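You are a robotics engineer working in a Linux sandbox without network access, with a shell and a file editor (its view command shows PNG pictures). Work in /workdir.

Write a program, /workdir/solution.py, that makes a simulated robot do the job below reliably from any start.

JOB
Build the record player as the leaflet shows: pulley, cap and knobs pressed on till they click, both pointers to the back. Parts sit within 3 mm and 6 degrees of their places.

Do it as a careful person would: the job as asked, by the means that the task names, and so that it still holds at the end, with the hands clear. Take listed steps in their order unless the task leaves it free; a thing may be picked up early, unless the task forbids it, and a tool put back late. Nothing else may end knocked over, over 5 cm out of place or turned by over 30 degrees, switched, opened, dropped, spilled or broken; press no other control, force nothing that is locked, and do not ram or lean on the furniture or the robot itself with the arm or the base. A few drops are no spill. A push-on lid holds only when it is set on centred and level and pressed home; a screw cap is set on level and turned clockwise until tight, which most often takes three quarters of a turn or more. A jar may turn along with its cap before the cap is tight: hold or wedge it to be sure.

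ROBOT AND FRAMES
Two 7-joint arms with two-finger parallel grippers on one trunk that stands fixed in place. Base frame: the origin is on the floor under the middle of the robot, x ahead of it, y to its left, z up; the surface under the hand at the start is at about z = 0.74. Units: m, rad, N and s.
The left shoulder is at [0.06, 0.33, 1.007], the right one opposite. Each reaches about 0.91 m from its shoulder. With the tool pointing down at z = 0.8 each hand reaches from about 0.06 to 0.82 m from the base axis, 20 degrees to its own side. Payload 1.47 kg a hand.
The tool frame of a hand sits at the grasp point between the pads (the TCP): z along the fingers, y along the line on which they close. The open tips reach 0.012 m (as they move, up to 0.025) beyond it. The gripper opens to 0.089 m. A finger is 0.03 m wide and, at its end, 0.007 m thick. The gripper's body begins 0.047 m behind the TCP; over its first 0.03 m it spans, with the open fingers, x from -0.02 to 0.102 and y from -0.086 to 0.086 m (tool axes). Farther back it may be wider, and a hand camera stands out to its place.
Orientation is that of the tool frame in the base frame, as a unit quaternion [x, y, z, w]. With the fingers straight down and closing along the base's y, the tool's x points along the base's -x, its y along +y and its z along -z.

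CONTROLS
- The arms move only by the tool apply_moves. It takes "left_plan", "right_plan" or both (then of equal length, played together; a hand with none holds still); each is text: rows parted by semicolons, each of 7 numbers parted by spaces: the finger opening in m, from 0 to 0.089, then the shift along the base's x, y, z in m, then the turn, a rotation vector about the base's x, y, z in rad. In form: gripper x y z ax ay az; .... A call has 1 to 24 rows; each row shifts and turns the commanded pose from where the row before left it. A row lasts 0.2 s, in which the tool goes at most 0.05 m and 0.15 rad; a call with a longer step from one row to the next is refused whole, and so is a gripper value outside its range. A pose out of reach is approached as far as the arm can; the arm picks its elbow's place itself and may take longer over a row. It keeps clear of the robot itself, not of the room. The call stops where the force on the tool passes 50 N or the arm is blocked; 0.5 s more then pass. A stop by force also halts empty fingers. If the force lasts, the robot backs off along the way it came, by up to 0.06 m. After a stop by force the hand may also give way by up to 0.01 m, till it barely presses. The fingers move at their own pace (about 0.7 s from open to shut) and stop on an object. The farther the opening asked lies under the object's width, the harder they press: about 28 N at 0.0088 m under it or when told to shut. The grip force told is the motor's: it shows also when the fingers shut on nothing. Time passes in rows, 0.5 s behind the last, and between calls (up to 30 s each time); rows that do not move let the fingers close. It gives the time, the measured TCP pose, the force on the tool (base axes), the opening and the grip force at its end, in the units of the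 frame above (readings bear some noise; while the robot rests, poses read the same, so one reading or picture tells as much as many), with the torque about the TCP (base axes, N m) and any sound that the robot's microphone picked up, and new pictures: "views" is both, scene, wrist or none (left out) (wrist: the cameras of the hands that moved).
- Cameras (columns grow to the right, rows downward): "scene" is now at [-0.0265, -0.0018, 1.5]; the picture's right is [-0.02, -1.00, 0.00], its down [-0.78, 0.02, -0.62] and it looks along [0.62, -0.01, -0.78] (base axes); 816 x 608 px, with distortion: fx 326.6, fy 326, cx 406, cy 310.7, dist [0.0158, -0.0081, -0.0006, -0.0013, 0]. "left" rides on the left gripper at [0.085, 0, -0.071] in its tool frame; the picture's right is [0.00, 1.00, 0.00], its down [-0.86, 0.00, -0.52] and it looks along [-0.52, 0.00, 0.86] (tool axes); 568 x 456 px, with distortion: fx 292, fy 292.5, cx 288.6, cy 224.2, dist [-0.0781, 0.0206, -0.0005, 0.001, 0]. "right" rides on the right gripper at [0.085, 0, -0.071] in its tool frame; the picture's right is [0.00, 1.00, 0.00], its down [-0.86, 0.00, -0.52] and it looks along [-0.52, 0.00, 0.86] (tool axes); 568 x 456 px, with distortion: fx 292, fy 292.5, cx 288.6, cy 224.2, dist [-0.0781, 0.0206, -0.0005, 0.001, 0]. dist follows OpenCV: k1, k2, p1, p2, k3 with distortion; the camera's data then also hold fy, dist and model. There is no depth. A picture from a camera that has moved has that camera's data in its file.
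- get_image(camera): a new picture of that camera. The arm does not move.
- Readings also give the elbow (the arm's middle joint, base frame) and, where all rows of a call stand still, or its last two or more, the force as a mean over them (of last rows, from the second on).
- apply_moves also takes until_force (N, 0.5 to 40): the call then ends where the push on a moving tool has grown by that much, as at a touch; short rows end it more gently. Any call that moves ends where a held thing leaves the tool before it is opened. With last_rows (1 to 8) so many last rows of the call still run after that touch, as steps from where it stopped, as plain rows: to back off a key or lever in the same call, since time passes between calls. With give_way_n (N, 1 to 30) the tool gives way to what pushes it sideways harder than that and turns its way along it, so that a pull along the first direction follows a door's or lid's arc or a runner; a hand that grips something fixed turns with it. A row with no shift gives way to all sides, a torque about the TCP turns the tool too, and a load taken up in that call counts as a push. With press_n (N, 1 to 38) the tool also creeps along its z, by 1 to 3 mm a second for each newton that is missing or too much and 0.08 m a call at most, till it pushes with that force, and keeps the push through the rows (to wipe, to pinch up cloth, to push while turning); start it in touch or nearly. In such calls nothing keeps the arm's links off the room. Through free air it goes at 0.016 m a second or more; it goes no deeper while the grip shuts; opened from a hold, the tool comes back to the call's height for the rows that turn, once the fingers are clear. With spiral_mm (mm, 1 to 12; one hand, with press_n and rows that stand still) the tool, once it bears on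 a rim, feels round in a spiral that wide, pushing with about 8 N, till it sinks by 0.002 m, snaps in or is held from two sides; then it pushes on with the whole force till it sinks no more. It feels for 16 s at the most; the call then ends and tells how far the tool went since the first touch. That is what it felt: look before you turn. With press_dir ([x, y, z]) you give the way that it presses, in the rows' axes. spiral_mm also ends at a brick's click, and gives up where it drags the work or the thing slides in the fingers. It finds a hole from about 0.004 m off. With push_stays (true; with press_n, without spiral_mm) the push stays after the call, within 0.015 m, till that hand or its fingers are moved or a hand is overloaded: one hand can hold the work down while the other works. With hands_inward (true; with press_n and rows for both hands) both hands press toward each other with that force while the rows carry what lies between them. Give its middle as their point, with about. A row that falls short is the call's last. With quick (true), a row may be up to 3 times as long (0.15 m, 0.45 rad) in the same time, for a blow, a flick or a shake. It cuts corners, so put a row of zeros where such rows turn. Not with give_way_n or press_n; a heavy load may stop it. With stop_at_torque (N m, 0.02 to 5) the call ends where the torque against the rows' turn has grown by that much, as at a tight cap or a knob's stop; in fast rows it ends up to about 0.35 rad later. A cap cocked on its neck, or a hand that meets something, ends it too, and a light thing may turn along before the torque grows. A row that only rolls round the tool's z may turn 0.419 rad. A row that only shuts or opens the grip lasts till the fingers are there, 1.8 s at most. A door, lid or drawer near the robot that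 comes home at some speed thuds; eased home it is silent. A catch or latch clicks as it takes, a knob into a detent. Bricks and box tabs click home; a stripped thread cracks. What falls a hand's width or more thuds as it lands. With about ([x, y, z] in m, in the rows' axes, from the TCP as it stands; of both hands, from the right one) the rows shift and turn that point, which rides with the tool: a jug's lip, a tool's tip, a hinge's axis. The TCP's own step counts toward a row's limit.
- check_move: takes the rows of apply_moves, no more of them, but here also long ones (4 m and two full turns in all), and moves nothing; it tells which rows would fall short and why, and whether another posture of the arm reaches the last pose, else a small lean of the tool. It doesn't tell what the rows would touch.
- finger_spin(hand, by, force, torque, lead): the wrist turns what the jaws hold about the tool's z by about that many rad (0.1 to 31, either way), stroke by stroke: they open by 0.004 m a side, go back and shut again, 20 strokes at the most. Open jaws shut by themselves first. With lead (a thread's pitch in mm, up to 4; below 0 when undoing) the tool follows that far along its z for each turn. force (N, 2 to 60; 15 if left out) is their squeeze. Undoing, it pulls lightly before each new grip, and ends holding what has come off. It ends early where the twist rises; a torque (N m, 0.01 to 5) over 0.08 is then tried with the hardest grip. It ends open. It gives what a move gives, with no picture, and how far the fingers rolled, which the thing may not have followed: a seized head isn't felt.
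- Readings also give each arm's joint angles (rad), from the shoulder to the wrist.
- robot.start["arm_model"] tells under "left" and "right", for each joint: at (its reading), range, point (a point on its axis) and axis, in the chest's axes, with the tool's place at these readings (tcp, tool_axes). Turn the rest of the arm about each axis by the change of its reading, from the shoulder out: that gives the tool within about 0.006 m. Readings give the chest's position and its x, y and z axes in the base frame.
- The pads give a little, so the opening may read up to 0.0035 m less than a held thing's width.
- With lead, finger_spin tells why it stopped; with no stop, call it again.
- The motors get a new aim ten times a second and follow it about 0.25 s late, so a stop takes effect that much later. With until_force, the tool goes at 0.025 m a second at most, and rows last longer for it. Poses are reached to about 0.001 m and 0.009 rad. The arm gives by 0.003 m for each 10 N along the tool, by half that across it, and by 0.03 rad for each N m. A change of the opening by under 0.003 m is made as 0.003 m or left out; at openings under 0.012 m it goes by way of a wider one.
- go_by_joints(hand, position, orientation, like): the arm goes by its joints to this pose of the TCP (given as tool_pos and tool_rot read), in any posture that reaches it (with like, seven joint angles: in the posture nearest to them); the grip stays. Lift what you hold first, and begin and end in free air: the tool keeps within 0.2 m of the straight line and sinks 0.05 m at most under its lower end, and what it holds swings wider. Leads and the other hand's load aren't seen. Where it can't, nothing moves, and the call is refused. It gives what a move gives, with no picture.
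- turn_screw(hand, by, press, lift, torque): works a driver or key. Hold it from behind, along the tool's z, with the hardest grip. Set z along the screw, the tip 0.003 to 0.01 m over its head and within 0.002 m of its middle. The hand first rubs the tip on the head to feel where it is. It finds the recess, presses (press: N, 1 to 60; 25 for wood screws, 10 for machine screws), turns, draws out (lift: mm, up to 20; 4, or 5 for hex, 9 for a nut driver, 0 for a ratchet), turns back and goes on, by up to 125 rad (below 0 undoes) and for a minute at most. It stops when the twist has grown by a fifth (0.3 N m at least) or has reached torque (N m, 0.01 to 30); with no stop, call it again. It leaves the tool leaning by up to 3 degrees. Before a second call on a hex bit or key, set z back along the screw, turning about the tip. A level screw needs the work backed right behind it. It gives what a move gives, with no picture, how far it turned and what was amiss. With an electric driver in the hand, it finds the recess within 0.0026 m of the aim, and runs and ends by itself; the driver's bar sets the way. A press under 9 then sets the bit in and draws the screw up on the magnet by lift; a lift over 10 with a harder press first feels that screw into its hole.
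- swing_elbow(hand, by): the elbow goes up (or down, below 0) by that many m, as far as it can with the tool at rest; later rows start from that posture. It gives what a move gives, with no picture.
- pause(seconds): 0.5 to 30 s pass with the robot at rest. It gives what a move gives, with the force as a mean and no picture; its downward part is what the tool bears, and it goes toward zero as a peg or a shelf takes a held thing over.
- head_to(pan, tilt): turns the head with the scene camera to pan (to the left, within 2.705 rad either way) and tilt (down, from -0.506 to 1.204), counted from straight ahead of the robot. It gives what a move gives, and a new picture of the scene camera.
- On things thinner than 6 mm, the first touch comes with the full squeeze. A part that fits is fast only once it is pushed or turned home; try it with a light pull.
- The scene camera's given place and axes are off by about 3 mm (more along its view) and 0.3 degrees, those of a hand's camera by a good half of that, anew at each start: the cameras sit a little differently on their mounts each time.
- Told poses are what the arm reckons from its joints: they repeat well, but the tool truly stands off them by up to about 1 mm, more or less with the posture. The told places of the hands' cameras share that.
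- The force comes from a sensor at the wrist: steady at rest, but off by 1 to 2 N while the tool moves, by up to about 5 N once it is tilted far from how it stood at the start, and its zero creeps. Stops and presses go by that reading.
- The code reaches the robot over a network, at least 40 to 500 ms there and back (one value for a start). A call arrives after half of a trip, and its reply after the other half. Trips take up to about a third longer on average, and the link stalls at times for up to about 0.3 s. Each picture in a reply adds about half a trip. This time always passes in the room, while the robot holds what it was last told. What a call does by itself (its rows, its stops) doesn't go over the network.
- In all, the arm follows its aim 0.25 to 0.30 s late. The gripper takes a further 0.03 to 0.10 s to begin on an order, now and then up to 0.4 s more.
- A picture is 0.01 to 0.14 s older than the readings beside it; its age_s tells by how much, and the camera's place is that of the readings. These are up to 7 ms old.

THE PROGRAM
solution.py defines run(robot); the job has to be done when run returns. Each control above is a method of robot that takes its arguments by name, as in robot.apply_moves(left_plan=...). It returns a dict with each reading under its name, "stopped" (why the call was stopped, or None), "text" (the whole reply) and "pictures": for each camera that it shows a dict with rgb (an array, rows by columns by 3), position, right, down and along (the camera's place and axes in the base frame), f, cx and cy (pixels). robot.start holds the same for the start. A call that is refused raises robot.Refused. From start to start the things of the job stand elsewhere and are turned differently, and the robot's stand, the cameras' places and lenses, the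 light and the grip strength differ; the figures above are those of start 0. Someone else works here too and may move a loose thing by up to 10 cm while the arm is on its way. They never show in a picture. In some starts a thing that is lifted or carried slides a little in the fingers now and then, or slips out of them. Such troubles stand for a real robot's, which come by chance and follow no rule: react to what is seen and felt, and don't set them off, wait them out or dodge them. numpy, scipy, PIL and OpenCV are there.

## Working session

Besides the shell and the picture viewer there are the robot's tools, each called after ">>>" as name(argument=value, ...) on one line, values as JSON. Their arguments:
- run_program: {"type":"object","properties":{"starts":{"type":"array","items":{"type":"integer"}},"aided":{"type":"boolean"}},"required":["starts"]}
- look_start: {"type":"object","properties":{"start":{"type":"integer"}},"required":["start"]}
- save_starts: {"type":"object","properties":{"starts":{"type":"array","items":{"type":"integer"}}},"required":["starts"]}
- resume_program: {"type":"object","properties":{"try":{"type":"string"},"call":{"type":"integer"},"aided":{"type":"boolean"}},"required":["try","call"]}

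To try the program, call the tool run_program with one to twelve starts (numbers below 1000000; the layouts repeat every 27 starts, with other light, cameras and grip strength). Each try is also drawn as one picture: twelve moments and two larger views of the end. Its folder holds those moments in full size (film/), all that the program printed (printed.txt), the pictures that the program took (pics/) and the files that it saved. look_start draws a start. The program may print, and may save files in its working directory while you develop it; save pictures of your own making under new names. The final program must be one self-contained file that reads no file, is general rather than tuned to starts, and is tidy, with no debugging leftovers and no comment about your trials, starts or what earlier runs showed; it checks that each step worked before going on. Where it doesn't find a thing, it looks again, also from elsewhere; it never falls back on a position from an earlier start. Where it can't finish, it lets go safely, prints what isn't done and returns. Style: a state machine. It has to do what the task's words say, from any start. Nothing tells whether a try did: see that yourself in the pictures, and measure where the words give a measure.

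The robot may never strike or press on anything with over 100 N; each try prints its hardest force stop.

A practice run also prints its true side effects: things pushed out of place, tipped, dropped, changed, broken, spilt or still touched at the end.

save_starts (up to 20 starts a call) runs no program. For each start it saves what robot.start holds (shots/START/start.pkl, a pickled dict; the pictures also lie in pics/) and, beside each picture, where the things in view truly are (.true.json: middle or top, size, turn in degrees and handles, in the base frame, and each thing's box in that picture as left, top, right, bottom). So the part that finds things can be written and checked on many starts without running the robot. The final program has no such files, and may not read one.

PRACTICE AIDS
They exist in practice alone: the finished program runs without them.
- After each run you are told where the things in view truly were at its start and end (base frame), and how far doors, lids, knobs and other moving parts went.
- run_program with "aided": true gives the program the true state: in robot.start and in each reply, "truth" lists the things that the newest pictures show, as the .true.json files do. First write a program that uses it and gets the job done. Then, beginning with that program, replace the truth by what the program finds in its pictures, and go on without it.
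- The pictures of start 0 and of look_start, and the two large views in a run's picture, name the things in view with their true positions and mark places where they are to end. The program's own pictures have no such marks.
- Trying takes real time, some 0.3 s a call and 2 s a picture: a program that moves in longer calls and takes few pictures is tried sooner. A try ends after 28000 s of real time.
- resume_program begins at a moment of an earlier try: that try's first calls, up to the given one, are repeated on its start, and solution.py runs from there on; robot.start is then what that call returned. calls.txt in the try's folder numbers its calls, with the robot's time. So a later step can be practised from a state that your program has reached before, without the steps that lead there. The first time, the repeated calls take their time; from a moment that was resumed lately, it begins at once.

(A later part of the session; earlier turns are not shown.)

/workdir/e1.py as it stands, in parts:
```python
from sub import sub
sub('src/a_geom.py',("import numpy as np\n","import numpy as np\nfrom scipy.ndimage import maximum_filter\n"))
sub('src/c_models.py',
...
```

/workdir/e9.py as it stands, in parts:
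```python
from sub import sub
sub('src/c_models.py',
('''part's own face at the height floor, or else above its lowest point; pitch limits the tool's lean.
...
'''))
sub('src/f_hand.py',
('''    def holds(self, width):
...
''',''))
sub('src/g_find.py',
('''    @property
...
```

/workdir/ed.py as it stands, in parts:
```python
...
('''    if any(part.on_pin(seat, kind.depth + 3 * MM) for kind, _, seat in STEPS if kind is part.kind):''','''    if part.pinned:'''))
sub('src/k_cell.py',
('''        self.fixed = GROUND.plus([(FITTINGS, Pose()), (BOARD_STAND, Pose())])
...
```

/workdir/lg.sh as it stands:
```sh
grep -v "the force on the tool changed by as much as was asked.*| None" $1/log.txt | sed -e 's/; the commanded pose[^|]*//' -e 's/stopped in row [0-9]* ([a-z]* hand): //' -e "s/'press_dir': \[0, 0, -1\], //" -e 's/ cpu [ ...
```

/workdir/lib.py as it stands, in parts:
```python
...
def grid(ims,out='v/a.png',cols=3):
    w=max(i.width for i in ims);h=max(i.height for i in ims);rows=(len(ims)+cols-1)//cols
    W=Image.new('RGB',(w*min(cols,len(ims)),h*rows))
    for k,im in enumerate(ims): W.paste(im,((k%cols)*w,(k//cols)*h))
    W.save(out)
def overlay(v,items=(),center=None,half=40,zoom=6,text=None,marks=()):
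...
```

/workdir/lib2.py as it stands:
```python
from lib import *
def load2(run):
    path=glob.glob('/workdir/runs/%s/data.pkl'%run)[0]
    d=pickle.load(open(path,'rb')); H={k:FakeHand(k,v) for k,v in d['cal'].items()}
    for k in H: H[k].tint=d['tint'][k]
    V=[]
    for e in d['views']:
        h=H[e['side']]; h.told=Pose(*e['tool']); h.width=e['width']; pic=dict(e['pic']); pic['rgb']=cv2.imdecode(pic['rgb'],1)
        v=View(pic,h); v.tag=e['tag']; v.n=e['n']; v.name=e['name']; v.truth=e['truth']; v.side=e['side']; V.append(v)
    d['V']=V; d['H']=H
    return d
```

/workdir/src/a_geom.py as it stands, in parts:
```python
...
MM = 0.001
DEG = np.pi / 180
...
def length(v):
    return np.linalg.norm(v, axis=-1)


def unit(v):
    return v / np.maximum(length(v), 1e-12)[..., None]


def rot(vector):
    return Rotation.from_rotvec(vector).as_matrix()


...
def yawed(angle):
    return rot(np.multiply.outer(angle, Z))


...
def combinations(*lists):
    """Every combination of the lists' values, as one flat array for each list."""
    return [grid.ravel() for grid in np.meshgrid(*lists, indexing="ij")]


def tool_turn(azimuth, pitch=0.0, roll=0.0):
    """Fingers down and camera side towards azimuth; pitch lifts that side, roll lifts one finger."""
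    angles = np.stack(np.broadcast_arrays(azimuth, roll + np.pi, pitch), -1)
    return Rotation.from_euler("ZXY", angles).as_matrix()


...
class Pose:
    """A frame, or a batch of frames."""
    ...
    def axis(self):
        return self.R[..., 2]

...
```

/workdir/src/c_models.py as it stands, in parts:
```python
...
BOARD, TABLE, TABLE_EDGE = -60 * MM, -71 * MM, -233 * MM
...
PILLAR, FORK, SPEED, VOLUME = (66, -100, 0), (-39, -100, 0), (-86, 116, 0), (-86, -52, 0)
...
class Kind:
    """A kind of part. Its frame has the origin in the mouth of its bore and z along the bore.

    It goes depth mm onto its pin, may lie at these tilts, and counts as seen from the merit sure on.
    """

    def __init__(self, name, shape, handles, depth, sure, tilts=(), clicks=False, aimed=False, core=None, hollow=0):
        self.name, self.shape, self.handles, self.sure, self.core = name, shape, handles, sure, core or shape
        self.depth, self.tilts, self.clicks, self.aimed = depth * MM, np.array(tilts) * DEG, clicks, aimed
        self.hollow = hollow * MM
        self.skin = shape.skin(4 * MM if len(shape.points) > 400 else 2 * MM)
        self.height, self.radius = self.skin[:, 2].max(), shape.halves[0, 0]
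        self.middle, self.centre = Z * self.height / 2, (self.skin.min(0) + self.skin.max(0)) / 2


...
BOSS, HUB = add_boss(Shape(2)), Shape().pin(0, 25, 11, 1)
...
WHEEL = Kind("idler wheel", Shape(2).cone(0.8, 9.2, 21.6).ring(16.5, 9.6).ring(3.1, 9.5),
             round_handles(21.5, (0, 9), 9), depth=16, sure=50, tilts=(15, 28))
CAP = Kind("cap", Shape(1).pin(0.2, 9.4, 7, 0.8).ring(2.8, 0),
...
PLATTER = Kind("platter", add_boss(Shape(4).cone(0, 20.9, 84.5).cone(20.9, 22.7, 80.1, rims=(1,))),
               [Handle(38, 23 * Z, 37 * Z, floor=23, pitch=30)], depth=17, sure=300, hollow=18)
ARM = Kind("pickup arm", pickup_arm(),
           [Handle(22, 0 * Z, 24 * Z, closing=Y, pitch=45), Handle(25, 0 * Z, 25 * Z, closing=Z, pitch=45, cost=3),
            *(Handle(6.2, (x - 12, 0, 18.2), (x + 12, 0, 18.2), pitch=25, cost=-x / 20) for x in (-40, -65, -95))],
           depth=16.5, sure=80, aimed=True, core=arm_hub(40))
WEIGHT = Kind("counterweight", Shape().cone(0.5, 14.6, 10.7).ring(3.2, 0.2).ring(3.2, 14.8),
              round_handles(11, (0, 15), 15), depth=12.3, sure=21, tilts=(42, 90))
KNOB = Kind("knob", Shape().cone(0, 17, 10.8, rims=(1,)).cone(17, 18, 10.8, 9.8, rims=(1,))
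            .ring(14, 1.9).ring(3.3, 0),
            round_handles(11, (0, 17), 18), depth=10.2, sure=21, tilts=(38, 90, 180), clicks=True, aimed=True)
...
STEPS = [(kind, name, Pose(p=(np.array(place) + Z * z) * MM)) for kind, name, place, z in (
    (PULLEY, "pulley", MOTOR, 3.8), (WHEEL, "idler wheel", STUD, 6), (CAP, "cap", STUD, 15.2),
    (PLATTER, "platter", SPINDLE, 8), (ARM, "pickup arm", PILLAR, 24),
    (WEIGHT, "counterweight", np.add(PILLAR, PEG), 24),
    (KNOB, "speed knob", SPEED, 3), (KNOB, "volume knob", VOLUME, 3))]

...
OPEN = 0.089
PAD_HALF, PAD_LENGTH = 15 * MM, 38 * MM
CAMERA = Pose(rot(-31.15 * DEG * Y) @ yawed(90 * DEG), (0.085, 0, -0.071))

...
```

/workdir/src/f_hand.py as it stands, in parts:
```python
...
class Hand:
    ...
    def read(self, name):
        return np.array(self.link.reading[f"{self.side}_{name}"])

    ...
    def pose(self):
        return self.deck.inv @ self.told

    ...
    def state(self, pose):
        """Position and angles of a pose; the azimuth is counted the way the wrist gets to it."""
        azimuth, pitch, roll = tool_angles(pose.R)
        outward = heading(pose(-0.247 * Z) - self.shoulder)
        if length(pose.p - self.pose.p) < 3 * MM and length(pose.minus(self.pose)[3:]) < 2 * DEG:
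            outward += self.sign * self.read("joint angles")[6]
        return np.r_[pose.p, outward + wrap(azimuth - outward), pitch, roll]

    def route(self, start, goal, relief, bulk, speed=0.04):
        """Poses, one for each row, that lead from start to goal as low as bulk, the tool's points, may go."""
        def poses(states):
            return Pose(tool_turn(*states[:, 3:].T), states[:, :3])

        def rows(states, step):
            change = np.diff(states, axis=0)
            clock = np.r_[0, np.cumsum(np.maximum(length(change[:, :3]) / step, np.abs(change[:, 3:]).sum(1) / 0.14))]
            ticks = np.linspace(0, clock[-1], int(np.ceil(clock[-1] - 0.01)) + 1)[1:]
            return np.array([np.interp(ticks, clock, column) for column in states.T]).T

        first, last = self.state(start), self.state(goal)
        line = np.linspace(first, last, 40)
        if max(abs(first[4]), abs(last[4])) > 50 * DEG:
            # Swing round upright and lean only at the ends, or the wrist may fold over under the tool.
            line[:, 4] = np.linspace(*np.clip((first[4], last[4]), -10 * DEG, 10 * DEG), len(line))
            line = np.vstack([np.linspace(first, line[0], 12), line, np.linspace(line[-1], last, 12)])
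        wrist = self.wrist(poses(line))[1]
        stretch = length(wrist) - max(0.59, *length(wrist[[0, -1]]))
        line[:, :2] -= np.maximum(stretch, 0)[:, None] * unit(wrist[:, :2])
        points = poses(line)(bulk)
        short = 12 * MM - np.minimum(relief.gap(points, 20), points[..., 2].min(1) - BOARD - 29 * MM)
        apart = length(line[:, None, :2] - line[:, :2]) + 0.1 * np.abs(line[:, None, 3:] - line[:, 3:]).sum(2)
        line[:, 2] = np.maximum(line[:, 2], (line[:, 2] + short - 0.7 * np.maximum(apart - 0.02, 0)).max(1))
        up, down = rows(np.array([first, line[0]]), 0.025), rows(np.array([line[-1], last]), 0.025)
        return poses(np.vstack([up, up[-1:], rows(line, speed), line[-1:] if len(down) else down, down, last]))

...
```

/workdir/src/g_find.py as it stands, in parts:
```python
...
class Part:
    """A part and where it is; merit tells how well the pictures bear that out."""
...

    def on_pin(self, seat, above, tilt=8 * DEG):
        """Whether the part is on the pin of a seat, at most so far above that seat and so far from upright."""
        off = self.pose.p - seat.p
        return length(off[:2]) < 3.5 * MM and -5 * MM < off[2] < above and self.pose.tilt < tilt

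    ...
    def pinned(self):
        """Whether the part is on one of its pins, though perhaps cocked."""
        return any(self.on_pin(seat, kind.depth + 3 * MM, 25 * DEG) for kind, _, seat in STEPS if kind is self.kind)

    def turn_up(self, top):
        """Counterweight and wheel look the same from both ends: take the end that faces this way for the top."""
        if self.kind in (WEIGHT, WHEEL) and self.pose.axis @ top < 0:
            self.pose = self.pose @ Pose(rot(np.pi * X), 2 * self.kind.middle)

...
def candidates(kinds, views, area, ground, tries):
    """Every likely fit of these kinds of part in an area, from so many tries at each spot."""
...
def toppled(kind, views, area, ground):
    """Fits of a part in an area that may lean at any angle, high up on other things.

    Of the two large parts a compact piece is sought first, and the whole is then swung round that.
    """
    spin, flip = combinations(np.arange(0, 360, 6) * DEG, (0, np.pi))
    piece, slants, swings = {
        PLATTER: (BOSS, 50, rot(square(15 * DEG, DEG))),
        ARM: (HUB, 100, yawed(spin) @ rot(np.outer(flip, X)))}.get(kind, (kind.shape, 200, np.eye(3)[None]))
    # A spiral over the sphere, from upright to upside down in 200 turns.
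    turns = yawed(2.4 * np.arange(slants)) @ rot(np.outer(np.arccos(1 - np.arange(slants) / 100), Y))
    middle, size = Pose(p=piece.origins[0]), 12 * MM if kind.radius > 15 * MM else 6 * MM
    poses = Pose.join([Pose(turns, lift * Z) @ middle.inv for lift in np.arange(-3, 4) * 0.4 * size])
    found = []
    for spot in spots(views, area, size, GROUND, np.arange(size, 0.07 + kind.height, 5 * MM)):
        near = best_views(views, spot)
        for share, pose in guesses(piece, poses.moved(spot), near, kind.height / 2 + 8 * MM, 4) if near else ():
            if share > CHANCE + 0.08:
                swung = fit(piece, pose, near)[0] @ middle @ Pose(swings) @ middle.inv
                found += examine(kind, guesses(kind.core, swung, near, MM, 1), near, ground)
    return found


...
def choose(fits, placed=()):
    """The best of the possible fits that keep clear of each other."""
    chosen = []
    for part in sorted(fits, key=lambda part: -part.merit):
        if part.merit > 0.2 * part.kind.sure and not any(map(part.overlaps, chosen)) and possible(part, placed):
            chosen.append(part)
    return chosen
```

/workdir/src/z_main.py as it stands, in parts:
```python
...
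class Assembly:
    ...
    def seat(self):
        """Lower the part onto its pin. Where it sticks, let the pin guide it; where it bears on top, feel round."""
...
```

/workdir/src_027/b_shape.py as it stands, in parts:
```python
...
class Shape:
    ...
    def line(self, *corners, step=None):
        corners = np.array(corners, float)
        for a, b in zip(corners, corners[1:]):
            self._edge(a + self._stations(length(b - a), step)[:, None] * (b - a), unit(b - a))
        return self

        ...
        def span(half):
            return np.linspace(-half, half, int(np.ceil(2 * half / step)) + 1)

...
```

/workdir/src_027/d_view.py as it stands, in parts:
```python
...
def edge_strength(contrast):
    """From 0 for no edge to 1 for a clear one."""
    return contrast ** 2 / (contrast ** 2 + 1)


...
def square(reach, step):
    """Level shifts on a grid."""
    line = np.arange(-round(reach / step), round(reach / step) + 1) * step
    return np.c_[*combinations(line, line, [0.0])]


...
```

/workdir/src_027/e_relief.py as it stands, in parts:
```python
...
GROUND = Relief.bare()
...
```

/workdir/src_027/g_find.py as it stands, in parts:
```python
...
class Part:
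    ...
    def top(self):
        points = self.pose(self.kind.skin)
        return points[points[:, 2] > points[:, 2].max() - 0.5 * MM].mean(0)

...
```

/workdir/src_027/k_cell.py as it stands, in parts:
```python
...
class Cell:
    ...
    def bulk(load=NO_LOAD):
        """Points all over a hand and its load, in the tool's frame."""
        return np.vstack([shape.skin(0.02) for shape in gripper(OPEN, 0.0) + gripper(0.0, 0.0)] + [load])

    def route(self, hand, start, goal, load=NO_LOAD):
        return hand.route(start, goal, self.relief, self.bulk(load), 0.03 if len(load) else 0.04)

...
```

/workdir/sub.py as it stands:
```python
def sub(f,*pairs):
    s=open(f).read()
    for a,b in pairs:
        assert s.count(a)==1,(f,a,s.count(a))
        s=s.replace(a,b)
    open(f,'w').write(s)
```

```bash
cd /workdir && bash lg.sh runs/031_start181 200 | grep -v "check:" | grep -A22 "dev drop" | tail -24 | cut -c1-190; echo; bash lg.sh runs/031_start183 200 | grep -v "check:" | grep "volume knob\|dev drop" | tail -48 | head -12 | cut -c1-190;  bash lg.sh runs/031_start186 200 | grep -v "check:" | grep -B3 -A3 "CARRY counterweight TROUBLE" | cut -c1-190; cat > t47.py <<'EOF'
from lib2 import *
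ims=[]
d=load2('031_start181')
for v in [v for v in d['V'] if v.tag in('check','locate') and v.name=='idler wheel'][-6:][::2]: ims.append(overlay(v,center=(-0.024,0.085,0.02),half=90,zoom=2.2,text='181 n%d %s'%(v.n,v.tag)))
print([t for t in v.truth if 'wheel' in t['name']])
d=load2('031_start183')
for v in [v for v in d['V'] if v.tag in('locate',)][-3:]: ims.append(overlay(v,center=(-0.08,0.088,0.01),half=90,zoom=2.2,text='183 n%d'%v.n))
grid(ims)
EOF
python3 t47.py
```

```text
#190 t349 PICK idler wheel -> CARRY width 43.6 hover share 0.80 shift (-0.7,-0.5,0.2)
      #201 dev drop at (-22.5,-52.2,57.3)
#199 t363 CARRY idler wheel TROUBLE carrying failed: DEV DROP
#201 t368 RECOVER idler wheel -> LOCATE  cpu 9
#214 t381 LOCATE idler wheel -> PLAN at (-28.8,-76.7,0.0) tilt 0.0 yaw 53.3 merit 167 share 0.80 true-off (-0.1,0.2,-1.0) tilt 0 yaw -20.0
#220 t397 PLAN idler wheel -> PICK left SEAT w43 take (-79.2,0.0,-0.0) put (-9.2,0.0,-0.0) at (-24.0,84.7,6.0) lean 0 cost 3.0 grasp (0.0,0.0,-2.2)
#222 t397 PICK idler wheel -> CARRY width 42.9 hover share 0.61 shift (-0.0,-0.4,-0.0)
#230 t409 CARRY idler wheel -> SEAT width 42.5 true-off (-1.6,0.8,-2.0) tilt 40 yaw 57.0
      #242 {'press_n': 10, 'spiral_mm': 4} | it sank and bears again, or is held from two sides| None
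      #246 {'press_n': 10, 'spiral_mm': 4} | it sank and bears again, or is held from two sides| None
#233 t414 SEAT idler wheel -> CHECK end (3.4,-1.1,13.7)
#249 t448 CHECK idler wheel -> LOCATE at (-23.1,84.4,16.3) tilt 5.6 yaw -0.8 merit -7 share 0.28 true-off (0.9,0.1,1.7) tilt 34 yaw 55.0
#261 t462 LOCATE idler wheel -> LOCATE  cpu 39
#277 t490 LOCATE idler wheel -> LOCATE  cpu 41
#292 t544 LOCATE idler wheel -> SURVEY 
#292 t544 SURVEY idler wheel -> LOCATE pla:636(15.6,245.9) pic:177(-182.2,-237.4) kno:75(-215.6,283.3) cou:68(-215.8,-101.6) cap:46(57.9,-262.4) idl:42(-20.8,90.5) kno:21(-174.8,2.6) cpu 28
#336 t618 LOCATE idler wheel -> LOCATE  cpu 9
#344 t655 LOCATE idler wheel -> SURVEY 
#344 t655 SURVEY idler wheel -> LOCATE pla:704(15.7,245.9) pic:146(-182.6,-237.0) cou:74(-215.8,-101.3) kno:64(-215.4,283.2) cap:46(57.8,-262.0) kno:17(-174.8,2.6) cpu 91
#392 t718 LOCATE idler wheel -> LOCATE  cpu 7
#398 t755 LOCATE idler wheel -> SURVEY 
#398 t755 SURVEY idler wheel -> LOCATE pla:677(15.5,246.1) pic:171(-182.2,-237.0) kno:60(-214.5,282.9) cou:57(-215.9,-101.3) cap:45(58.0,-262.1) kno:29(-174.6,2.5) cpu 95
#442 t805 LOCATE idler wheel -> SURVEY 
#442 t805 SURVEY idler wheel -> LOCATE pla:507(15.8,245.1) pic:186(-182.2,-237.4) kno:81(-215.2,283.4) cou:74(-215.8,-101.3) cap:47(57.6,-261.9) kno:30(-174.9,2.7) cpu 61

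      #850 dev drop at (-81.7,37.9,55.4)
#848 t1438 CARRY volume knob TROUBLE carrying failed: DEV DROP
#850 t1442 RECOVER volume knob -> LOCATE 
#864 t1459 LOCATE volume knob -> PLAN at (-78.9,87.1,-0.0) tilt 0.0 yaw 39.3 merit 64 share 0.58 true-off (-0.3,1.5,0.4) tilt 0 yaw -50.0
#870 t1469 PLAN volume knob TROUBLE no hold on the knob is in reach
#870 t1469 RECOVER volume knob -> LOCATE 
#871 t1473 LOCATE volume knob -> PLAN at (-78.6,87.4,0.0) tilt 0.0 yaw 39.9 merit 91 share 0.71 true-off (-0.5,1.1,0.4) tilt 0 yaw -50.0
#878 t1485 PLAN volume knob TROUBLE no hold on the knob is in reach
#878 t1485 RECOVER volume knob -> LOCATE 
#879 t1488 LOCATE volume knob -> PLAN at (-78.9,87.2,-0.0) tilt 0.0 yaw 38.9 merit 66 share 0.59 true-off (-0.2,1.4,0.4) tilt 0 yaw -50.0
#885 t1495 PLAN volume knob TROUBLE no hold on the knob is in reach
#885 t1495 RECOVER volume knob -> LOCATE 
#375 t590 PLAN counterweight -> PICK right stage w22 take (-4.2,65.0,-0.0) put (15.8,-1.0,-0.0) at (-152.1,-199.2,-56.1) lean 24 cost 16.7 grasp (-9.1,0.0,-6.6)
#377 t590 PICK counterweight -> CARRY width 22.0 hover share 0.56 shift (-0.7,0.1,0.0)
      #387 dev drop at (-232.8,-8.0,-11.5)
#385 t603 CARRY counterweight TROUBLE carrying failed: DEV DROP
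      #388 {} | None | thud
#387 t607 RECOVER counterweight -> LOCATE 
#400 t620 LOCATE counterweight -> LOCATE  cpu 6
[{'name': 'idler wheel', 'centre': [0.655, 0.21, 0.834], 'size': [0.042, 0.042, 0.009], 'yaw': 55.0, 'tilt': 34, 'foot_top_z': [0.814, 0.854]}]
```

View /workdir/v/a.png

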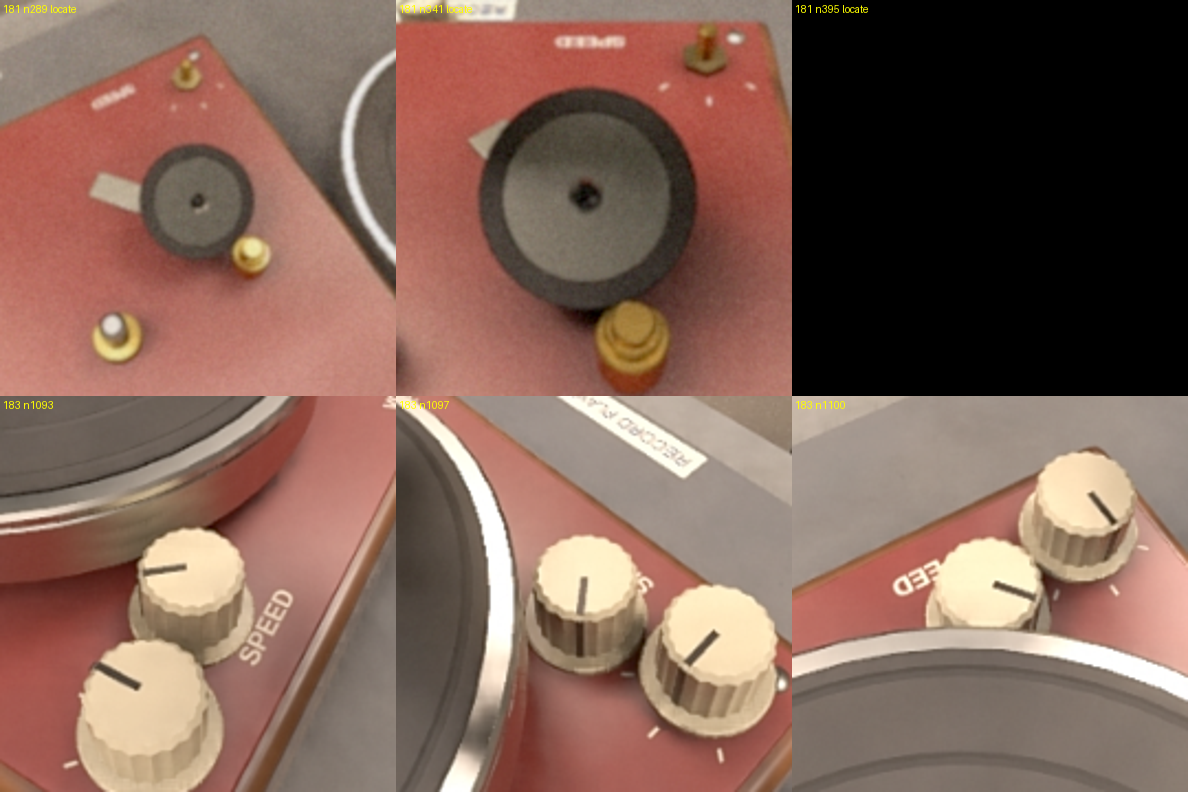

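```bash
cd /workdir && cat > e10.py <<'EOF'
from sub import sub
sub('src/g_find.py',
('''    def on_pin(self, seat, above, tilt=8 * DEG):
        """Whether the part is on the pin of a seat, at most so far above that seat and so far from upright."""
        off = self.pose.p - seat.p
        return length(off[:2]) < 3.5 * MM and''','''    def on_pin(self, seat, above, tilt=8 * DEG):
        """Whether the part is on the pin of a seat, at most so far above that seat and so far from upright."""
        off = self.pose.p - seat.p
        return length(off[:2]) < (3.5 + 4 * self.pose.tilt) * MM and'''),
("kind.depth + 3 * MM, 25 * DEG)","kind.depth + 3 * MM, 45 * DEG)"))
sub('src/c_models.py',
('''(KNOB, "speed knob", SPEED, 3), (KNOB, "volume knob", VOLUME, 3))]''','''(KNOB, "volume knob", VOLUME, 3), (KNOB, "speed knob", SPEED, 3))]'''),
("PAD_HALF, PAD_LENGTH = 15 * MM, 38 * MM\n","PAD_HALF, TIPS = 15 * MM, 20 * MM * Z\n"))
sub('src/f_hand.py',
('''        """Position and angles of a pose; the azimuth is counted the way the wrist gets to it."""''',
 '''        """Where a pose has the finger tips, and its angles; the azimuth is counted the way the wrist gets to it."""'''),
("return np.r_[pose.p, outward","return np.r_[pose(TIPS), outward"),
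("    def route(self, start, goal, relief, bulk, speed=0.04):","    def route(self, start, goal, relief, bulk, loaded):"),
("            return Pose(tool_turn(*states[:, 3:].T), states[:, :3])","            return Pose(tool_turn(*states[:, 3:].T), states[:, :3]) @ Pose(p=-TIPS)"),
('''        wrist = self.wrist(poses(line))[1]
''','''        if loaded:
            from_ends = np.minimum(length(line[:, :2] - first[:2]), length(line[:, :2] - last[:2]))
            line[:, 0] += np.clip(TABLE_EDGE + 70 * MM - line[:, 0], 0, from_ends)
        wrist = self.wrist(poses(line))[1]
'''),
('''        return poses(np.vstack([up, up[-1:], rows(line, speed), line[-1:] if len(down) else down, down, last]))''',
'''        across = rows(line, 0.03 if loaded else 0.04)
        return poses(np.vstack([up, up[-1:], across, line[-1:] if len(down) else down, down, last]))'''),
('''        """Poses, one for each row, that lead from start to goal as low as bulk, the tool's points, may go."""''',
'''        """Poses, one for each row, that lead from start to goal as low as bulk, the tool's points, may go.

        With a load the hand goes more slowly and keeps away from the table's edge.
        """'''))
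sub('src/k_cell.py',("self.bulk(load), 0.03 if len(load) else 0.04)","self.bulk(load), len(load) > 0)"))
EOF
python3 e10.py; grep -n "PAD_LENGTH" src/*.py; cat > t48.py <<'EOF'
from lib2 import *
d=load2('031_start181'); kind=WHEEL
placed=[Part(k,s) for k,_,s in STEPS[:1]]
R=[v for v in d['V'] if v.tag=='locate' and v.name=='idler wheel' and 255<v.n<345]
print([v.n for v in R])
for W in (R[:2],R[2:4],R[4:7],R[7:9]):
    c=np.array([-0.022,0.085,0.023]); area=c[:2,None]+(-.05,.05)
    F=candidates([kind],W,area,GROUND,6)+toppled(kind,W,area,GROUND); F=choose(F,placed)
    print(['%.0f m%.0f e%.0f %s %s'%(q.pose.tilt/DEG,q.merit,length(q.pose(kind.centre)-c)/MM,q.pinned,((q.pose.p-STEPS[1][2].p)/MM).round(1)) for q in F[:3]])
EOF
python3 t48.py
```

```text
[264, 267, 270, 273, 277, 280, 283, 286, 289, 292, 341, 344]
['145 m26 e5 False [ 4.  -5.3 25.5]']
['31 m96 e1 True [-0.3 -0.5 13.2]']
['33 m140 e0 True [-0.4  0.4 12.8]']
['28 m89 e3 True [-0.7 -0.2 10.1]']
```

```bash
cd /workdir && cat > e11.py <<'EOF'
from sub import sub
sub('src/c_models.py',
('''    It goes depth mm onto its pin, may lie at these tilts, and counts as seen from the merit sure on.
    """

    def __init__(self, name, shape, handles, depth, sure, tilts=(), clicks=False, aimed=False, core=None, hollow=0):
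        self.name, self.shape, self.handles, self.sure, self.core = name, shape, handles, sure, core or shape
        self.depth, self.tilts, self.clicks, self.aimed = depth * MM, np.array(tilts) * DEG, clicks, aimed
        self.hollow = hollow * MM
''','''    It goes depth mm onto its pin, may lie at these tilts, and counts as seen from the merit sure on.
    It may click home, have to be aimed, be the same from both ends, or be hollow underneath by so many mm.
    """

    def __init__(self, name, shape, handles, depth, sure, tilts=(), core=None,
                 clicks=False, aimed=False, reversible=False, hollow=0):
        self.name, self.shape, self.handles, self.sure, self.core = name, shape, handles, sure, core or shape
        self.depth, self.tilts, self.hollow = depth * MM, np.array(tilts) * DEG, hollow * MM
        self.clicks, self.aimed, self.reversible = clicks, aimed, reversible
'''),
("depth=16, sure=50, tilts=(15, 28))","depth=16, sure=50, tilts=(15, 28), reversible=True)"),
("depth=12.3, sure=21, tilts=(42, 90))","depth=12.3, sure=21, tilts=(42, 90), reversible=True)"))
sub('src/g_find.py',
('''        """Counterweight and wheel look the same from both ends: take the end that faces this way for the top."""
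        if self.kind in (WEIGHT, WHEEL) and''','''        """Where both ends are the same, take the one that faces this way for the top."""
        if self.kind.reversible and'''),
('''    piece, slants, swings = {
        PLATTER: (BOSS, 50, rot(square(15 * DEG, DEG))),
        ARM: (HUB, 100, yawed(spin) @ rot(np.outer(flip, X)))}.get(kind, (kind.shape, 200, np.eye(3)[None]))
    # A spiral over the sphere, from upright to upside down in 200 turns.
    turns = yawed(2.4 * np.arange(slants)) @ rot(np.outer(np.arccos(1 - np.arange(slants) / 100), Y))
''','''    piece, slant, swings = kind.shape, 90 if kind.reversible else 180, np.eye(3)[None]
    if kind is PLATTER:
        piece, slant, swings = BOSS, 60, rot(square(15 * DEG, DEG))
    elif kind is ARM:
        spin, flip = combinations(np.arange(0, 360, 6) * DEG, (0, np.pi))
        piece, slant, swings = HUB, 90, yawed(spin) @ rot(np.outer(flip, X))
    # Tilts up to that slant, spread evenly along a spiral over the sphere.
    tilts = np.arccos(np.arange(1, np.cos(slant * DEG), -0.01))
    turns = yawed(2.4 * np.arange(len(tilts))) @ rot(np.outer(tilts, Y))
'''),
('''    spin, flip = combinations(np.arange(0, 360, 6) * DEG, (0, np.pi))
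    piece,''','''    piece,'''))
EOF
python3 e11.py; python3 t48.py; cat src/*.py > /tmp/f.py; awk 'length>120{print FILENAME":"FNR": "length}' src/*.py; python3 -m pyflakes /tmp/f.py 2>&1 | head; python3 - <<'EOF'
import ast,re,collections
s=open('/tmp/f.py').read(); t=ast.parse(s)
names=set()
for n in ast.walk(t):
    if isinstance(n,(ast.FunctionDef,ast.ClassDef)): names.add(n.name)
    if isinstance(n,ast.Name) and isinstance(n.ctx,ast.Store): names.add(n.id)
    if isinstance(n,ast.Attribute) and isinstance(n.ctx,ast.Store): names.add(n.attr)
    if isinstance(n,ast.arg): names.add(n.arg)
loads=collections.Counter()
for n in ast.walk(t):
    if isinstance(n,ast.Name) and isinstance(n.ctx,ast.Load): loads[n.id]+=1
    if isinstance(n,ast.Attribute) and isinstance(n.ctx,ast.Load): loads[n.attr]+=1
print(sorted(x for x in names if not loads[x]))
print(len(s.split('\n')))
EOF
```

```text
[264, 267, 270, 273, 277, 280, 283, 286, 289, 292, 341, 344]
[]
['31 m96 e1 True [-0.3 -0.5 13.2]']
['33 m140 e0 True [-0.4  0.4 12.8]']
['28 m89 e3 True [-0.7 -0.2 10.1]']
src/d_view.py:149: 123
src/e_relief.py:38: 122
src/h_plan.py:54: 133
python3.13: No module named pyflakes
['_', '__call__', '__getitem__', '__len__', '__matmul__', 'carry', 'check', 'locate', 'pick', 'recover', 'stage']
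1963
```

```bash
cd /workdir && grep -n "_\[.*\*[a-z(]" src/*.py | grep "\[\*\|, \*"; sed -n 149p src/d_view.py; sed -n 36,39p src/e_relief.py; sed -n 52,56p src/h_plan.py
```

```text
src/b_shape.py:127:                faces = [np.c_[*combinations(*[(-h, h) if i == k else span(h) for i, h in enumerate(half)])]
src/b_shape.py:131:                ends = np.c_[*combinations(span(half[0]), span(half[1]), (-half[2], half[2]))]
src/d_view.py:215:    return np.c_[*combinations(line, line, [0.0])]
src/g_find.py:93:    points = np.c_[*combinations(*lines)]
src/g_find.py:171:        turns = Pose(rot(np.c_[*combinations([0], np.arange(-9, 10, 1.5) * DEG, np.arange(-8, 9) * DEG)]))
        worth = peaks * (edge_strength(np.maximum(across - 1.5 * along, 0)) * np.exp(-steps ** 2 / 2 / blur ** 2))[:, 1:-1]
        """The greatest height within so many mm of each point."""
        if within not in self.widened:
            kernel = cv2.getStructuringElement(cv2.MORPH_ELLIPSE if within < 6 else cv2.MORPH_RECT, (2 * within + 1,) * 2)
            self.widened[within] = cv2.dilate(self.grid, kernel) if within else self.grid
    axis, middle, tip = part.pose.R @ handle.axis, part.pose(handle.middle), tip_reach(handle.width)
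    if handle.closing is None:
        closings = rot(np.outer(np.arange(0, 360, 10 if abs(axis[2]) > 0.5 else 5) * DEG, axis)) @ unit(np.cross(Z, axis) + 1e-9 * X)
    else:
        closings = np.outer((1, -1), part.pose.R @ handle.closing)
```

```bash
cd /workdir && cat > e12.py <<'EOF'
from sub import sub
sub('src/a_geom.py',('''def tool_turn(''','''def lattice(*lists):
    """Every combination of the lists' values, one in each row."""
    return np.column_stack(combinations(*lists))


def tool_turn('''))
sub('src/b_shape.py',
('''[np.c_[*combinations(*[(-h, h) if i == k else span(h) for i, h in enumerate(half)])]
                         for k in range(3)]''','''[lattice(*[(-h, h) if i == k else span(h) for i, h in enumerate(half)]) for k in range(3)]'''),
("np.c_[*combinations(span(half[0]), span(half[1]), (-half[2], half[2]))]","lattice(span(half[0]), span(half[1]), (-half[2], half[2]))"))
sub('src/d_view.py',("np.c_[*combinations(line, line, [0.0])]","lattice(line, line, [0.0])"),
('''        worth = peaks * (edge_strength(np.maximum(across - 1.5 * along, 0)) * np.exp(-steps ** 2 / 2 / blur ** 2))[:, 1:-1]
''','''        nearness = np.exp(-steps ** 2 / 2 / blur ** 2)
        worth = peaks * (edge_strength(np.maximum(across - 1.5 * along, 0)) * nearness)[:, 1:-1]
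'''))
sub('src/g_find.py',("np.c_[*combinations(*lines)]","lattice(*lines)"),
("rot(np.c_[*combinations([0], np.arange(-9, 10, 1.5) * DEG, np.arange(-8, 9) * DEG)])","rot(lattice([0], np.arange(-9, 10, 1.5), np.arange(-8, 9)) * DEG)"))
sub('src/e_relief.py',
('''            kernel = cv2.getStructuringElement(cv2.MORPH_ELLIPSE if within < 6 else cv2.MORPH_RECT, (2 * within + 1,) * 2)
''','''            form = cv2.MORPH_ELLIPSE if within < 6 else cv2.MORPH_RECT
            kernel = cv2.getStructuringElement(form, (2 * within + 1,) * 2)
'''))
sub('src/h_plan.py',
('''        closings = rot(np.outer(np.arange(0, 360, 10 if abs(axis[2]) > 0.5 else 5) * DEG, axis)) @ unit(np.cross(Z, axis) + 1e-9 * X)
''','''        sides = np.arange(0, 360, 10 if abs(axis[2]) > 0.5 else 5) * DEG
        closings = rot(np.outer(sides, axis)) @ unit(np.cross(Z, axis) + 1e-9 * X)
'''))
EOF
python3 e12.py; awk 'length>120{print FILENAME":"FNR": "length}' src/*.py; cat src/*.py dev_log.py > solution.py && python3 -c "import solution" && grep -n "^DROP\|^FORCE\|^LAST" dev_log.py
```

```text
6:DROP=1
7:FORCE_PINCH=0
13:DROP_KINDS=KINDS
14:LAST=None
```

>>> run_program(starts=[188,189,190,191,192,193,194,195], aided=true)

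```text
start 188: the program ran to its end; ended at 1158 s after 702 calls; force stops 0; side effects: none; picture: runs/032_start188/film.png
truly, at the start (base frame, m): idler wheel middle [0.437, -0.157, 0.755], turned 6.0 degrees; platter middle [0.637, 0.377, 0.77], turned 168.0 degrees; pickup arm middle [0.633, -0.416, 0.753], turned 53.0 degrees; counterweight middle [0.484, -0.068, 0.758], turned -4.0 degrees; motor pulley middle [0.526, -0.197, 0.757], turned 14.0 degrees; idler cap middle [0.726, -0.236, 0.756], turned 134.0 degrees; pointer knob middle [0.412, 0.007, 0.749], turned -153.0 degrees; pointer knob middle [0.418, 0.212, 0.751], turned -93.0 degrees; record player plinth middle [0.627, 0.025, 0.804], turned -90.0 degrees; grey job board middle [0.597, 0.025, 0.759], turned -90.0 degrees
truly, at the end (base frame, m): platter middle [0.632, 0.06, 0.838], turned 36.0 degrees; pickup arm middle [0.633, -0.079, 0.847], turned -91.0 degrees; counterweight middle [0.721, -0.075, 0.852], turned 29.0 degrees; pointer knob middle [0.541, -0.027, 0.823], turned -90.0 degrees; pointer knob middle [0.541, 0.141, 0.823], turned -92.0 degrees
pulley: carrying failed: DEV DROP
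idler wheel: carrying failed: DEV DROP
cap: carrying failed: DEV DROP
platter: carrying failed: DEV DROP
pickup arm: carrying failed: DEV DROP
counterweight: carrying failed: DEV DROP
volume knob: carrying failed: DEV DROP
speed knob: carrying failed: DEV DROP
The record player is built.

start 189: the program ran to its end; ended at 1377 s after 945 calls; force stops 0; side effects: none; picture: runs/032_start189/film.png
truly, at the start (base frame, m): idler wheel middle [0.417, -0.118, 0.752], turned -177.0 degrees; platter middle [0.674, 0.316, 0.77], turned 45.0 degrees; pickup arm middle [0.583, -0.359, 0.757], turned -49.0 degrees; counterweight middle [0.707, -0.384, 0.747], turned 171.0 degrees; motor pulley middle [0.442, 0.131, 0.757], turned 86.0 degrees; idler cap middle [0.471, 0.07, 0.756], turned 110.0 degrees; pointer knob middle [0.436, -0.024, 0.76], turned -15.0 degrees; pointer knob middle [0.472, 0.24, 0.76], turned -86.0 degrees; record player plinth middle [0.627, 0.025, 0.804], turned -90.0 degrees; grey job board middle [0.597, 0.025, 0.759], turned -90.0 degrees
truly, at the end (base frame, m): platter middle [0.632, 0.06, 0.838], turned -85.0 degrees; pickup arm middle [0.633, -0.079, 0.847], turned -90.0 degrees; counterweight middle [0.722, -0.075, 0.852], turned -168.0 degrees; pointer knob middle [0.541, 0.141, 0.823], turned -91.0 degrees; pointer knob middle [0.541, -0.027, 0.823], turned -91.0 degrees
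pulley: carrying failed: DEV DROP
idler wheel: carrying failed: DEV DROP
cap: carrying failed: DEV DROP
platter: carrying failed: DEV DROP
pickup arm: carrying failed: DEV DROP
counterweight: carrying failed: DEV DROP
volume knob: carrying failed: DEV DROP
speed knob: carrying failed: DEV DROP
The record player is built.

start 190: the program ran to its end; ended at 1416 s after 850 calls; force stops 0; side effects: none; picture: runs/032_start190/film.png
truly, at the start (base frame, m): idler wheel middle [0.716, -0.057, 0.755], turned 149.0 degrees; platter middle [0.685, 0.451, 0.77], turned -67.0 degrees; pickup arm middle [0.452, -0.078, 0.761], turned -159.0 degrees; counterweight middle [0.542, -0.144, 0.758], turned -31.0 degrees; motor pulley middle [0.751, -0.313, 0.746], turned 32.0 degrees; idler cap middle [0.703, -0.154, 0.756], turned 162.0 degrees; pointer knob middle [0.547, 0.462, 0.76], turned 166.0 degrees; pointer knob middle [0.414, 0.286, 0.753], turned 103.0 degrees; record player plinth middle [0.627, 0.125, 0.804], turned -90.0 degrees; grey job board middle [0.597, 0.125, 0.759], turned -90.0 degrees
truly, at the end (base frame, m): platter middle [0.632, 0.16, 0.838], turned 173.0 degrees; pickup arm middle [0.633, 0.021, 0.847], turned -90.0 degrees; counterweight middle [0.723, 0.025, 0.852], turned 36.0 degrees; pointer knob middle [0.541, 0.241, 0.823], turned -90.0 degrees; pointer knob middle [0.541, 0.073, 0.823], turned -90.0 degrees; valve carton middle [0.662, -0.808, 0.752], turned -10.0 degrees
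pulley: carrying failed: DEV DROP
idler wheel: carrying failed: DEV DROP
cap: carrying failed: DEV DROP
platter: carrying failed: DEV DROP
pickup arm: carrying failed: DEV DROP
counterweight: carrying failed: DEV DROP
volume knob: carrying failed: DEV DROP
speed knob: carrying failed: DEV DROP
The record player is built.

start 191: the program ran to its end; ended at 1269 s after 840 calls; force stops 0; side effects: none; picture: runs/032_start191/film.png
truly, at the start (base frame, m): idler wheel middle [0.772, -0.148, 0.755], turned 116.0 degrees; platter middle [0.77, 0.317, 0.77], turned 93.0 degrees; pickup arm middle [0.678, -0.307, 0.754], turned -171.0 degrees; counterweight middle [0.747, -0.298, 0.758], turned 83.0 degrees; motor pulley middle [0.456, -0.072, 0.746], turned 40.0 degrees; idler cap middle [0.66, -0.174, 0.756], turned 179.0 degrees; pointer knob middle [0.496, 0.083, 0.76], turned 134.0 degrees; pointer knob middle [0.458, 0.176, 0.751], turned -96.0 degrees; record player plinth middle [0.677, 0.075, 0.804], turned -90.0 degrees; grey job board middle [0.647, 0.075, 0.759], turned -90.0 degrees
truly, at the end (base frame, m): platter middle [0.682, 0.11, 0.838], turned -11.0 degrees; pickup arm middle [0.683, -0.029, 0.847], turned -90.0 degrees; counterweight middle [0.772, -0.024, 0.852], turned 90.0 degrees; pointer knob middle [0.591, 0.191, 0.823], turned -90.0 degrees; pointer knob middle [0.591, 0.023, 0.823], turned -90.0 degrees
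pulley: carrying failed: DEV DROP
idler wheel: carrying failed: DEV DROP
cap: carrying failed: DEV DROP
platter: carrying failed: DEV DROP
pickup arm: carrying failed: DEV DROP
pickup arm: carrying failed: stopped in row 1 (right hand): the held thing left the tool; the commanded pose is now the measured one
counterweight: carrying failed: DEV DROP
volume knob: carrying failed: DEV DROP
speed knob: carrying failed: DEV DROP
The record player is built.

start 192: the program ran to its end; ended at 1302 s after 885 calls; force stops 0; side effects: none; picture: runs/032_start192/film.png
truly, at the start (base frame, m): idler wheel middle [0.528, -0.1, 0.755], turned -5.0 degrees; platter middle [0.699, 0.383, 0.77], turned -81.0 degrees; pickup arm middle [0.594, -0.301, 0.761], turned -179.0 degrees; counterweight middle [0.721, -0.4, 0.747], turned 65.0 degrees; motor pulley middle [0.493, -0.154, 0.757], turned -61.0 degrees; idler cap middle [0.67, -0.431, 0.745], turned 133.0 degrees; pointer knob middle [0.689, 0.222, 0.76], turned 60.0 degrees; pointer knob middle [0.542, 0.217, 0.76], turned 25.0 degrees; record player plinth middle [0.677, 0.025, 0.804], turned -90.0 degrees
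truly, at the end (base frame, m): platter middle [0.682, 0.06, 0.838], turned -110.0 degrees; pickup arm middle [0.683, -0.08, 0.847], turned -90.0 degrees; counterweight middle [0.772, -0.075, 0.852], turned 155.0 degrees; pointer knob middle [0.591, 0.141, 0.823], turned -90.0 degrees; pointer knob middle [0.591, -0.027, 0.823], turned -92.0 degrees
pulley: carrying failed: DEV DROP
idler wheel: carrying failed: DEV DROP
cap: carrying failed: DEV DROP
platter: carrying failed: DEV DROP
pickup arm: carrying failed: DEV DROP
counterweight: carrying failed: DEV DROP
volume knob: carrying failed: DEV DROP
speed knob: carrying failed: DEV DROP
The record player is built.

start 193: the program ran to its end; ended at 1204 s after 761 calls; force stops 0; side effects: none; picture: runs/032_start193/film.png
truly, at the start (base frame, m): idler wheel middle [0.435, -0.225, 0.755], turned -110.0 degrees; platter middle [0.581, 0.314, 0.77], turned -151.0 degrees; pickup arm middle [0.703, -0.358, 0.761], turned -80.0 degrees; counterweight middle [0.679, -0.296, 0.758], turned -130.0 degrees; motor pulley middle [0.51, -0.473, 0.746], turned 20.0 degrees; idler cap middle [0.686, -0.331, 0.756], turned -7.0 degrees; pointer knob middle [0.437, 0.217, 0.76], turned 166.0 degrees; pointer knob middle [0.479, 0.018, 0.76], turned 128.0 degrees; record player plinth middle [0.627, -0.025, 0.804], turned -90.0 degrees; grey job board middle [0.597, -0.025, 0.759], turned -90.0 degrees
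truly, at the end (base frame, m): platter middle [0.632, 0.01, 0.838], turned 179.0 degrees; pickup arm middle [0.633, -0.129, 0.847], turned -90.0 degrees; counterweight middle [0.722, -0.125, 0.852], turned -125.0 degrees; pointer knob middle [0.541, -0.077, 0.823], turned -91.0 degrees; pointer knob middle [0.541, 0.091, 0.823], turned -89.0 degrees
pulley: carrying failed: DEV DROP
idler wheel: carrying failed: DEV DROP
cap: carrying failed: DEV DROP
pickup arm: carrying failed: DEV DROP
counterweight: carrying failed: DEV DROP
volume knob: carrying failed: DEV DROP
speed knob: carrying failed: DEV DROP
The record player is built.

start 194: the program ran to its end; ended at 1485 s after 829 calls; force stops 0; side effects: none; picture: runs/032_start194/film.png
truly, at the start (base frame, m): idler wheel middle [0.689, -0.288, 0.755], turned -63.0 degrees; platter middle [0.66, 0.313, 0.77], turned -152.0 degrees; pickup arm middle [0.76, -0.285, 0.764], turned -86.0 degrees; counterweight middle [0.766, -0.192, 0.758], turned -123.0 degrees; motor pulley middle [0.522, 0.092, 0.757], turned -21.0 degrees; idler cap middle [0.499, -0.246, 0.756], turned -66.0 degrees; pointer knob middle [0.482, 0.241, 0.76], turned 137.0 degrees; pointer knob middle [0.455, 0.006, 0.749], turned -107.0 degrees; record player plinth middle [0.677, -0.025, 0.804], turned -90.0 degrees
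truly, at the end (base frame, m): platter middle [0.683, 0.01, 0.838], turned -173.0 degrees; pickup arm middle [0.683, -0.13, 0.847], turned -89.0 degrees; counterweight middle [0.772, -0.124, 0.852], turned -179.0 degrees; pointer knob middle [0.591, 0.091, 0.823], turned -92.0 degrees; pointer knob middle [0.591, -0.077, 0.823], turned -92.0 degrees
pulley: carrying failed: DEV DROP
idler wheel: carrying failed: DEV DROP
cap: carrying failed: DEV DROP
platter: carrying failed: DEV DROP
pickup arm: carrying failed: DEV DROP
counterweight: carrying failed: DEV DROP
counterweight: no hold on the counterweight is in reach
counterweight: no hold on the counterweight is in reach
volume knob: carrying failed: DEV DROP
speed knob: carrying failed: DEV DROP
The record player is built.

start 195: the program ran to its end; ended at 986 s after 663 calls; force stops 0; side effects: none; picture: runs/032_start195/film.png
truly, at the start (base frame, m): idler wheel middle [0.485, -0.023, 0.755], turned -126.0 degrees; platter middle [0.717, 0.451, 0.77], turned 66.0 degrees; pickup arm middle [0.516, 0.045, 0.761], turned -173.0 degrees; counterweight middle [0.634, -0.182, 0.758], turned -11.0 degrees; motor pulley middle [0.565, -0.197, 0.757], turned -139.0 degrees; idler cap middle [0.525, 0.215, 0.756], turned 80.0 degrees; pointer knob middle [0.458, 0.256, 0.749], turned 163.0 degrees; pointer knob middle [0.499, 0.425, 0.76], turned -38.0 degrees; record player plinth middle [0.677, 0.125, 0.804], turned -90.0 degrees; grey job board middle [0.647, 0.125, 0.759], turned -90.0 degrees
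truly, at the end (base frame, m): platter middle [0.682, 0.16, 0.838], turned -61.0 degrees; pickup arm middle [0.683, 0.02, 0.847], turned -90.0 degrees; counterweight middle [0.772, 0.025, 0.852], turned -65.0 degrees; pointer knob middle [0.591, 0.241, 0.823], turned -89.0 degrees; pointer knob middle [0.591, 0.073, 0.823], turned -91.0 degrees
pulley: carrying failed: DEV DROP
idler wheel: carrying failed: DEV DROP
cap: carrying failed: DEV DROP
platter: carrying failed: DEV DROP
pickup arm: carrying failed: DEV DROP
counterweight: carrying failed: DEV DROP
volume knob: carrying failed: DEV DROP
speed knob: carrying failed: DEV DROP
The record player is built.
```

```bash
cd /workdir && cat src/*.py > solution.py && python -c "import solution; print('ok')" && wc -l solution.py && grep -n "truth\|DROP\|open(\|imwrite\|pickle" solution.py | head -20; ls
```

```text
ok
1969 solution.py
armfit.pkl
crop.py
dev_collect.py
dev_log.py
dv.py
e1.py
e10.py
e11.py
e12.py
e2.py
e3.py
e4.py
e5.py
e6.py
e7.py
e8.py
e9.py
ed.py
ev.sh
ev_out.txt
fit3.py
fitarm.py
fitarm2.py
fitparts.py
fitpl.py
fitplat.py
fm.pkl
kin.py
lg.sh
lib.py
lib2.py
mc1.txt
mc2.txt
mont.py
o0.txt
o1.txt
old
pics
pl23.pkl
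pm.py
rows0.pkl
rows1.pkl
runs
shots
slides.py
solution.py
src
src_023
src_027
start0
sub.py
t1.py
t10.py
t11.py
t12.py
t13.py
t14.py
t15.py
t16.py
t17.py
t18.py
t19.py
t2.py
t20.py
t21.py
t22.py
t23.py
t24.py
t25.py
t26.py
t3.py
t30.py
t31.py
t32.py
t4.py
t40.py
t41.py
t42.py
t43.py
t44.py
t45.py
t46.py
t47.py
t48.py
t5.py
t6.py
t7.py
t8.py
t9.py
tab.py
v
vt.py
xlib.py
xlib2.py
```

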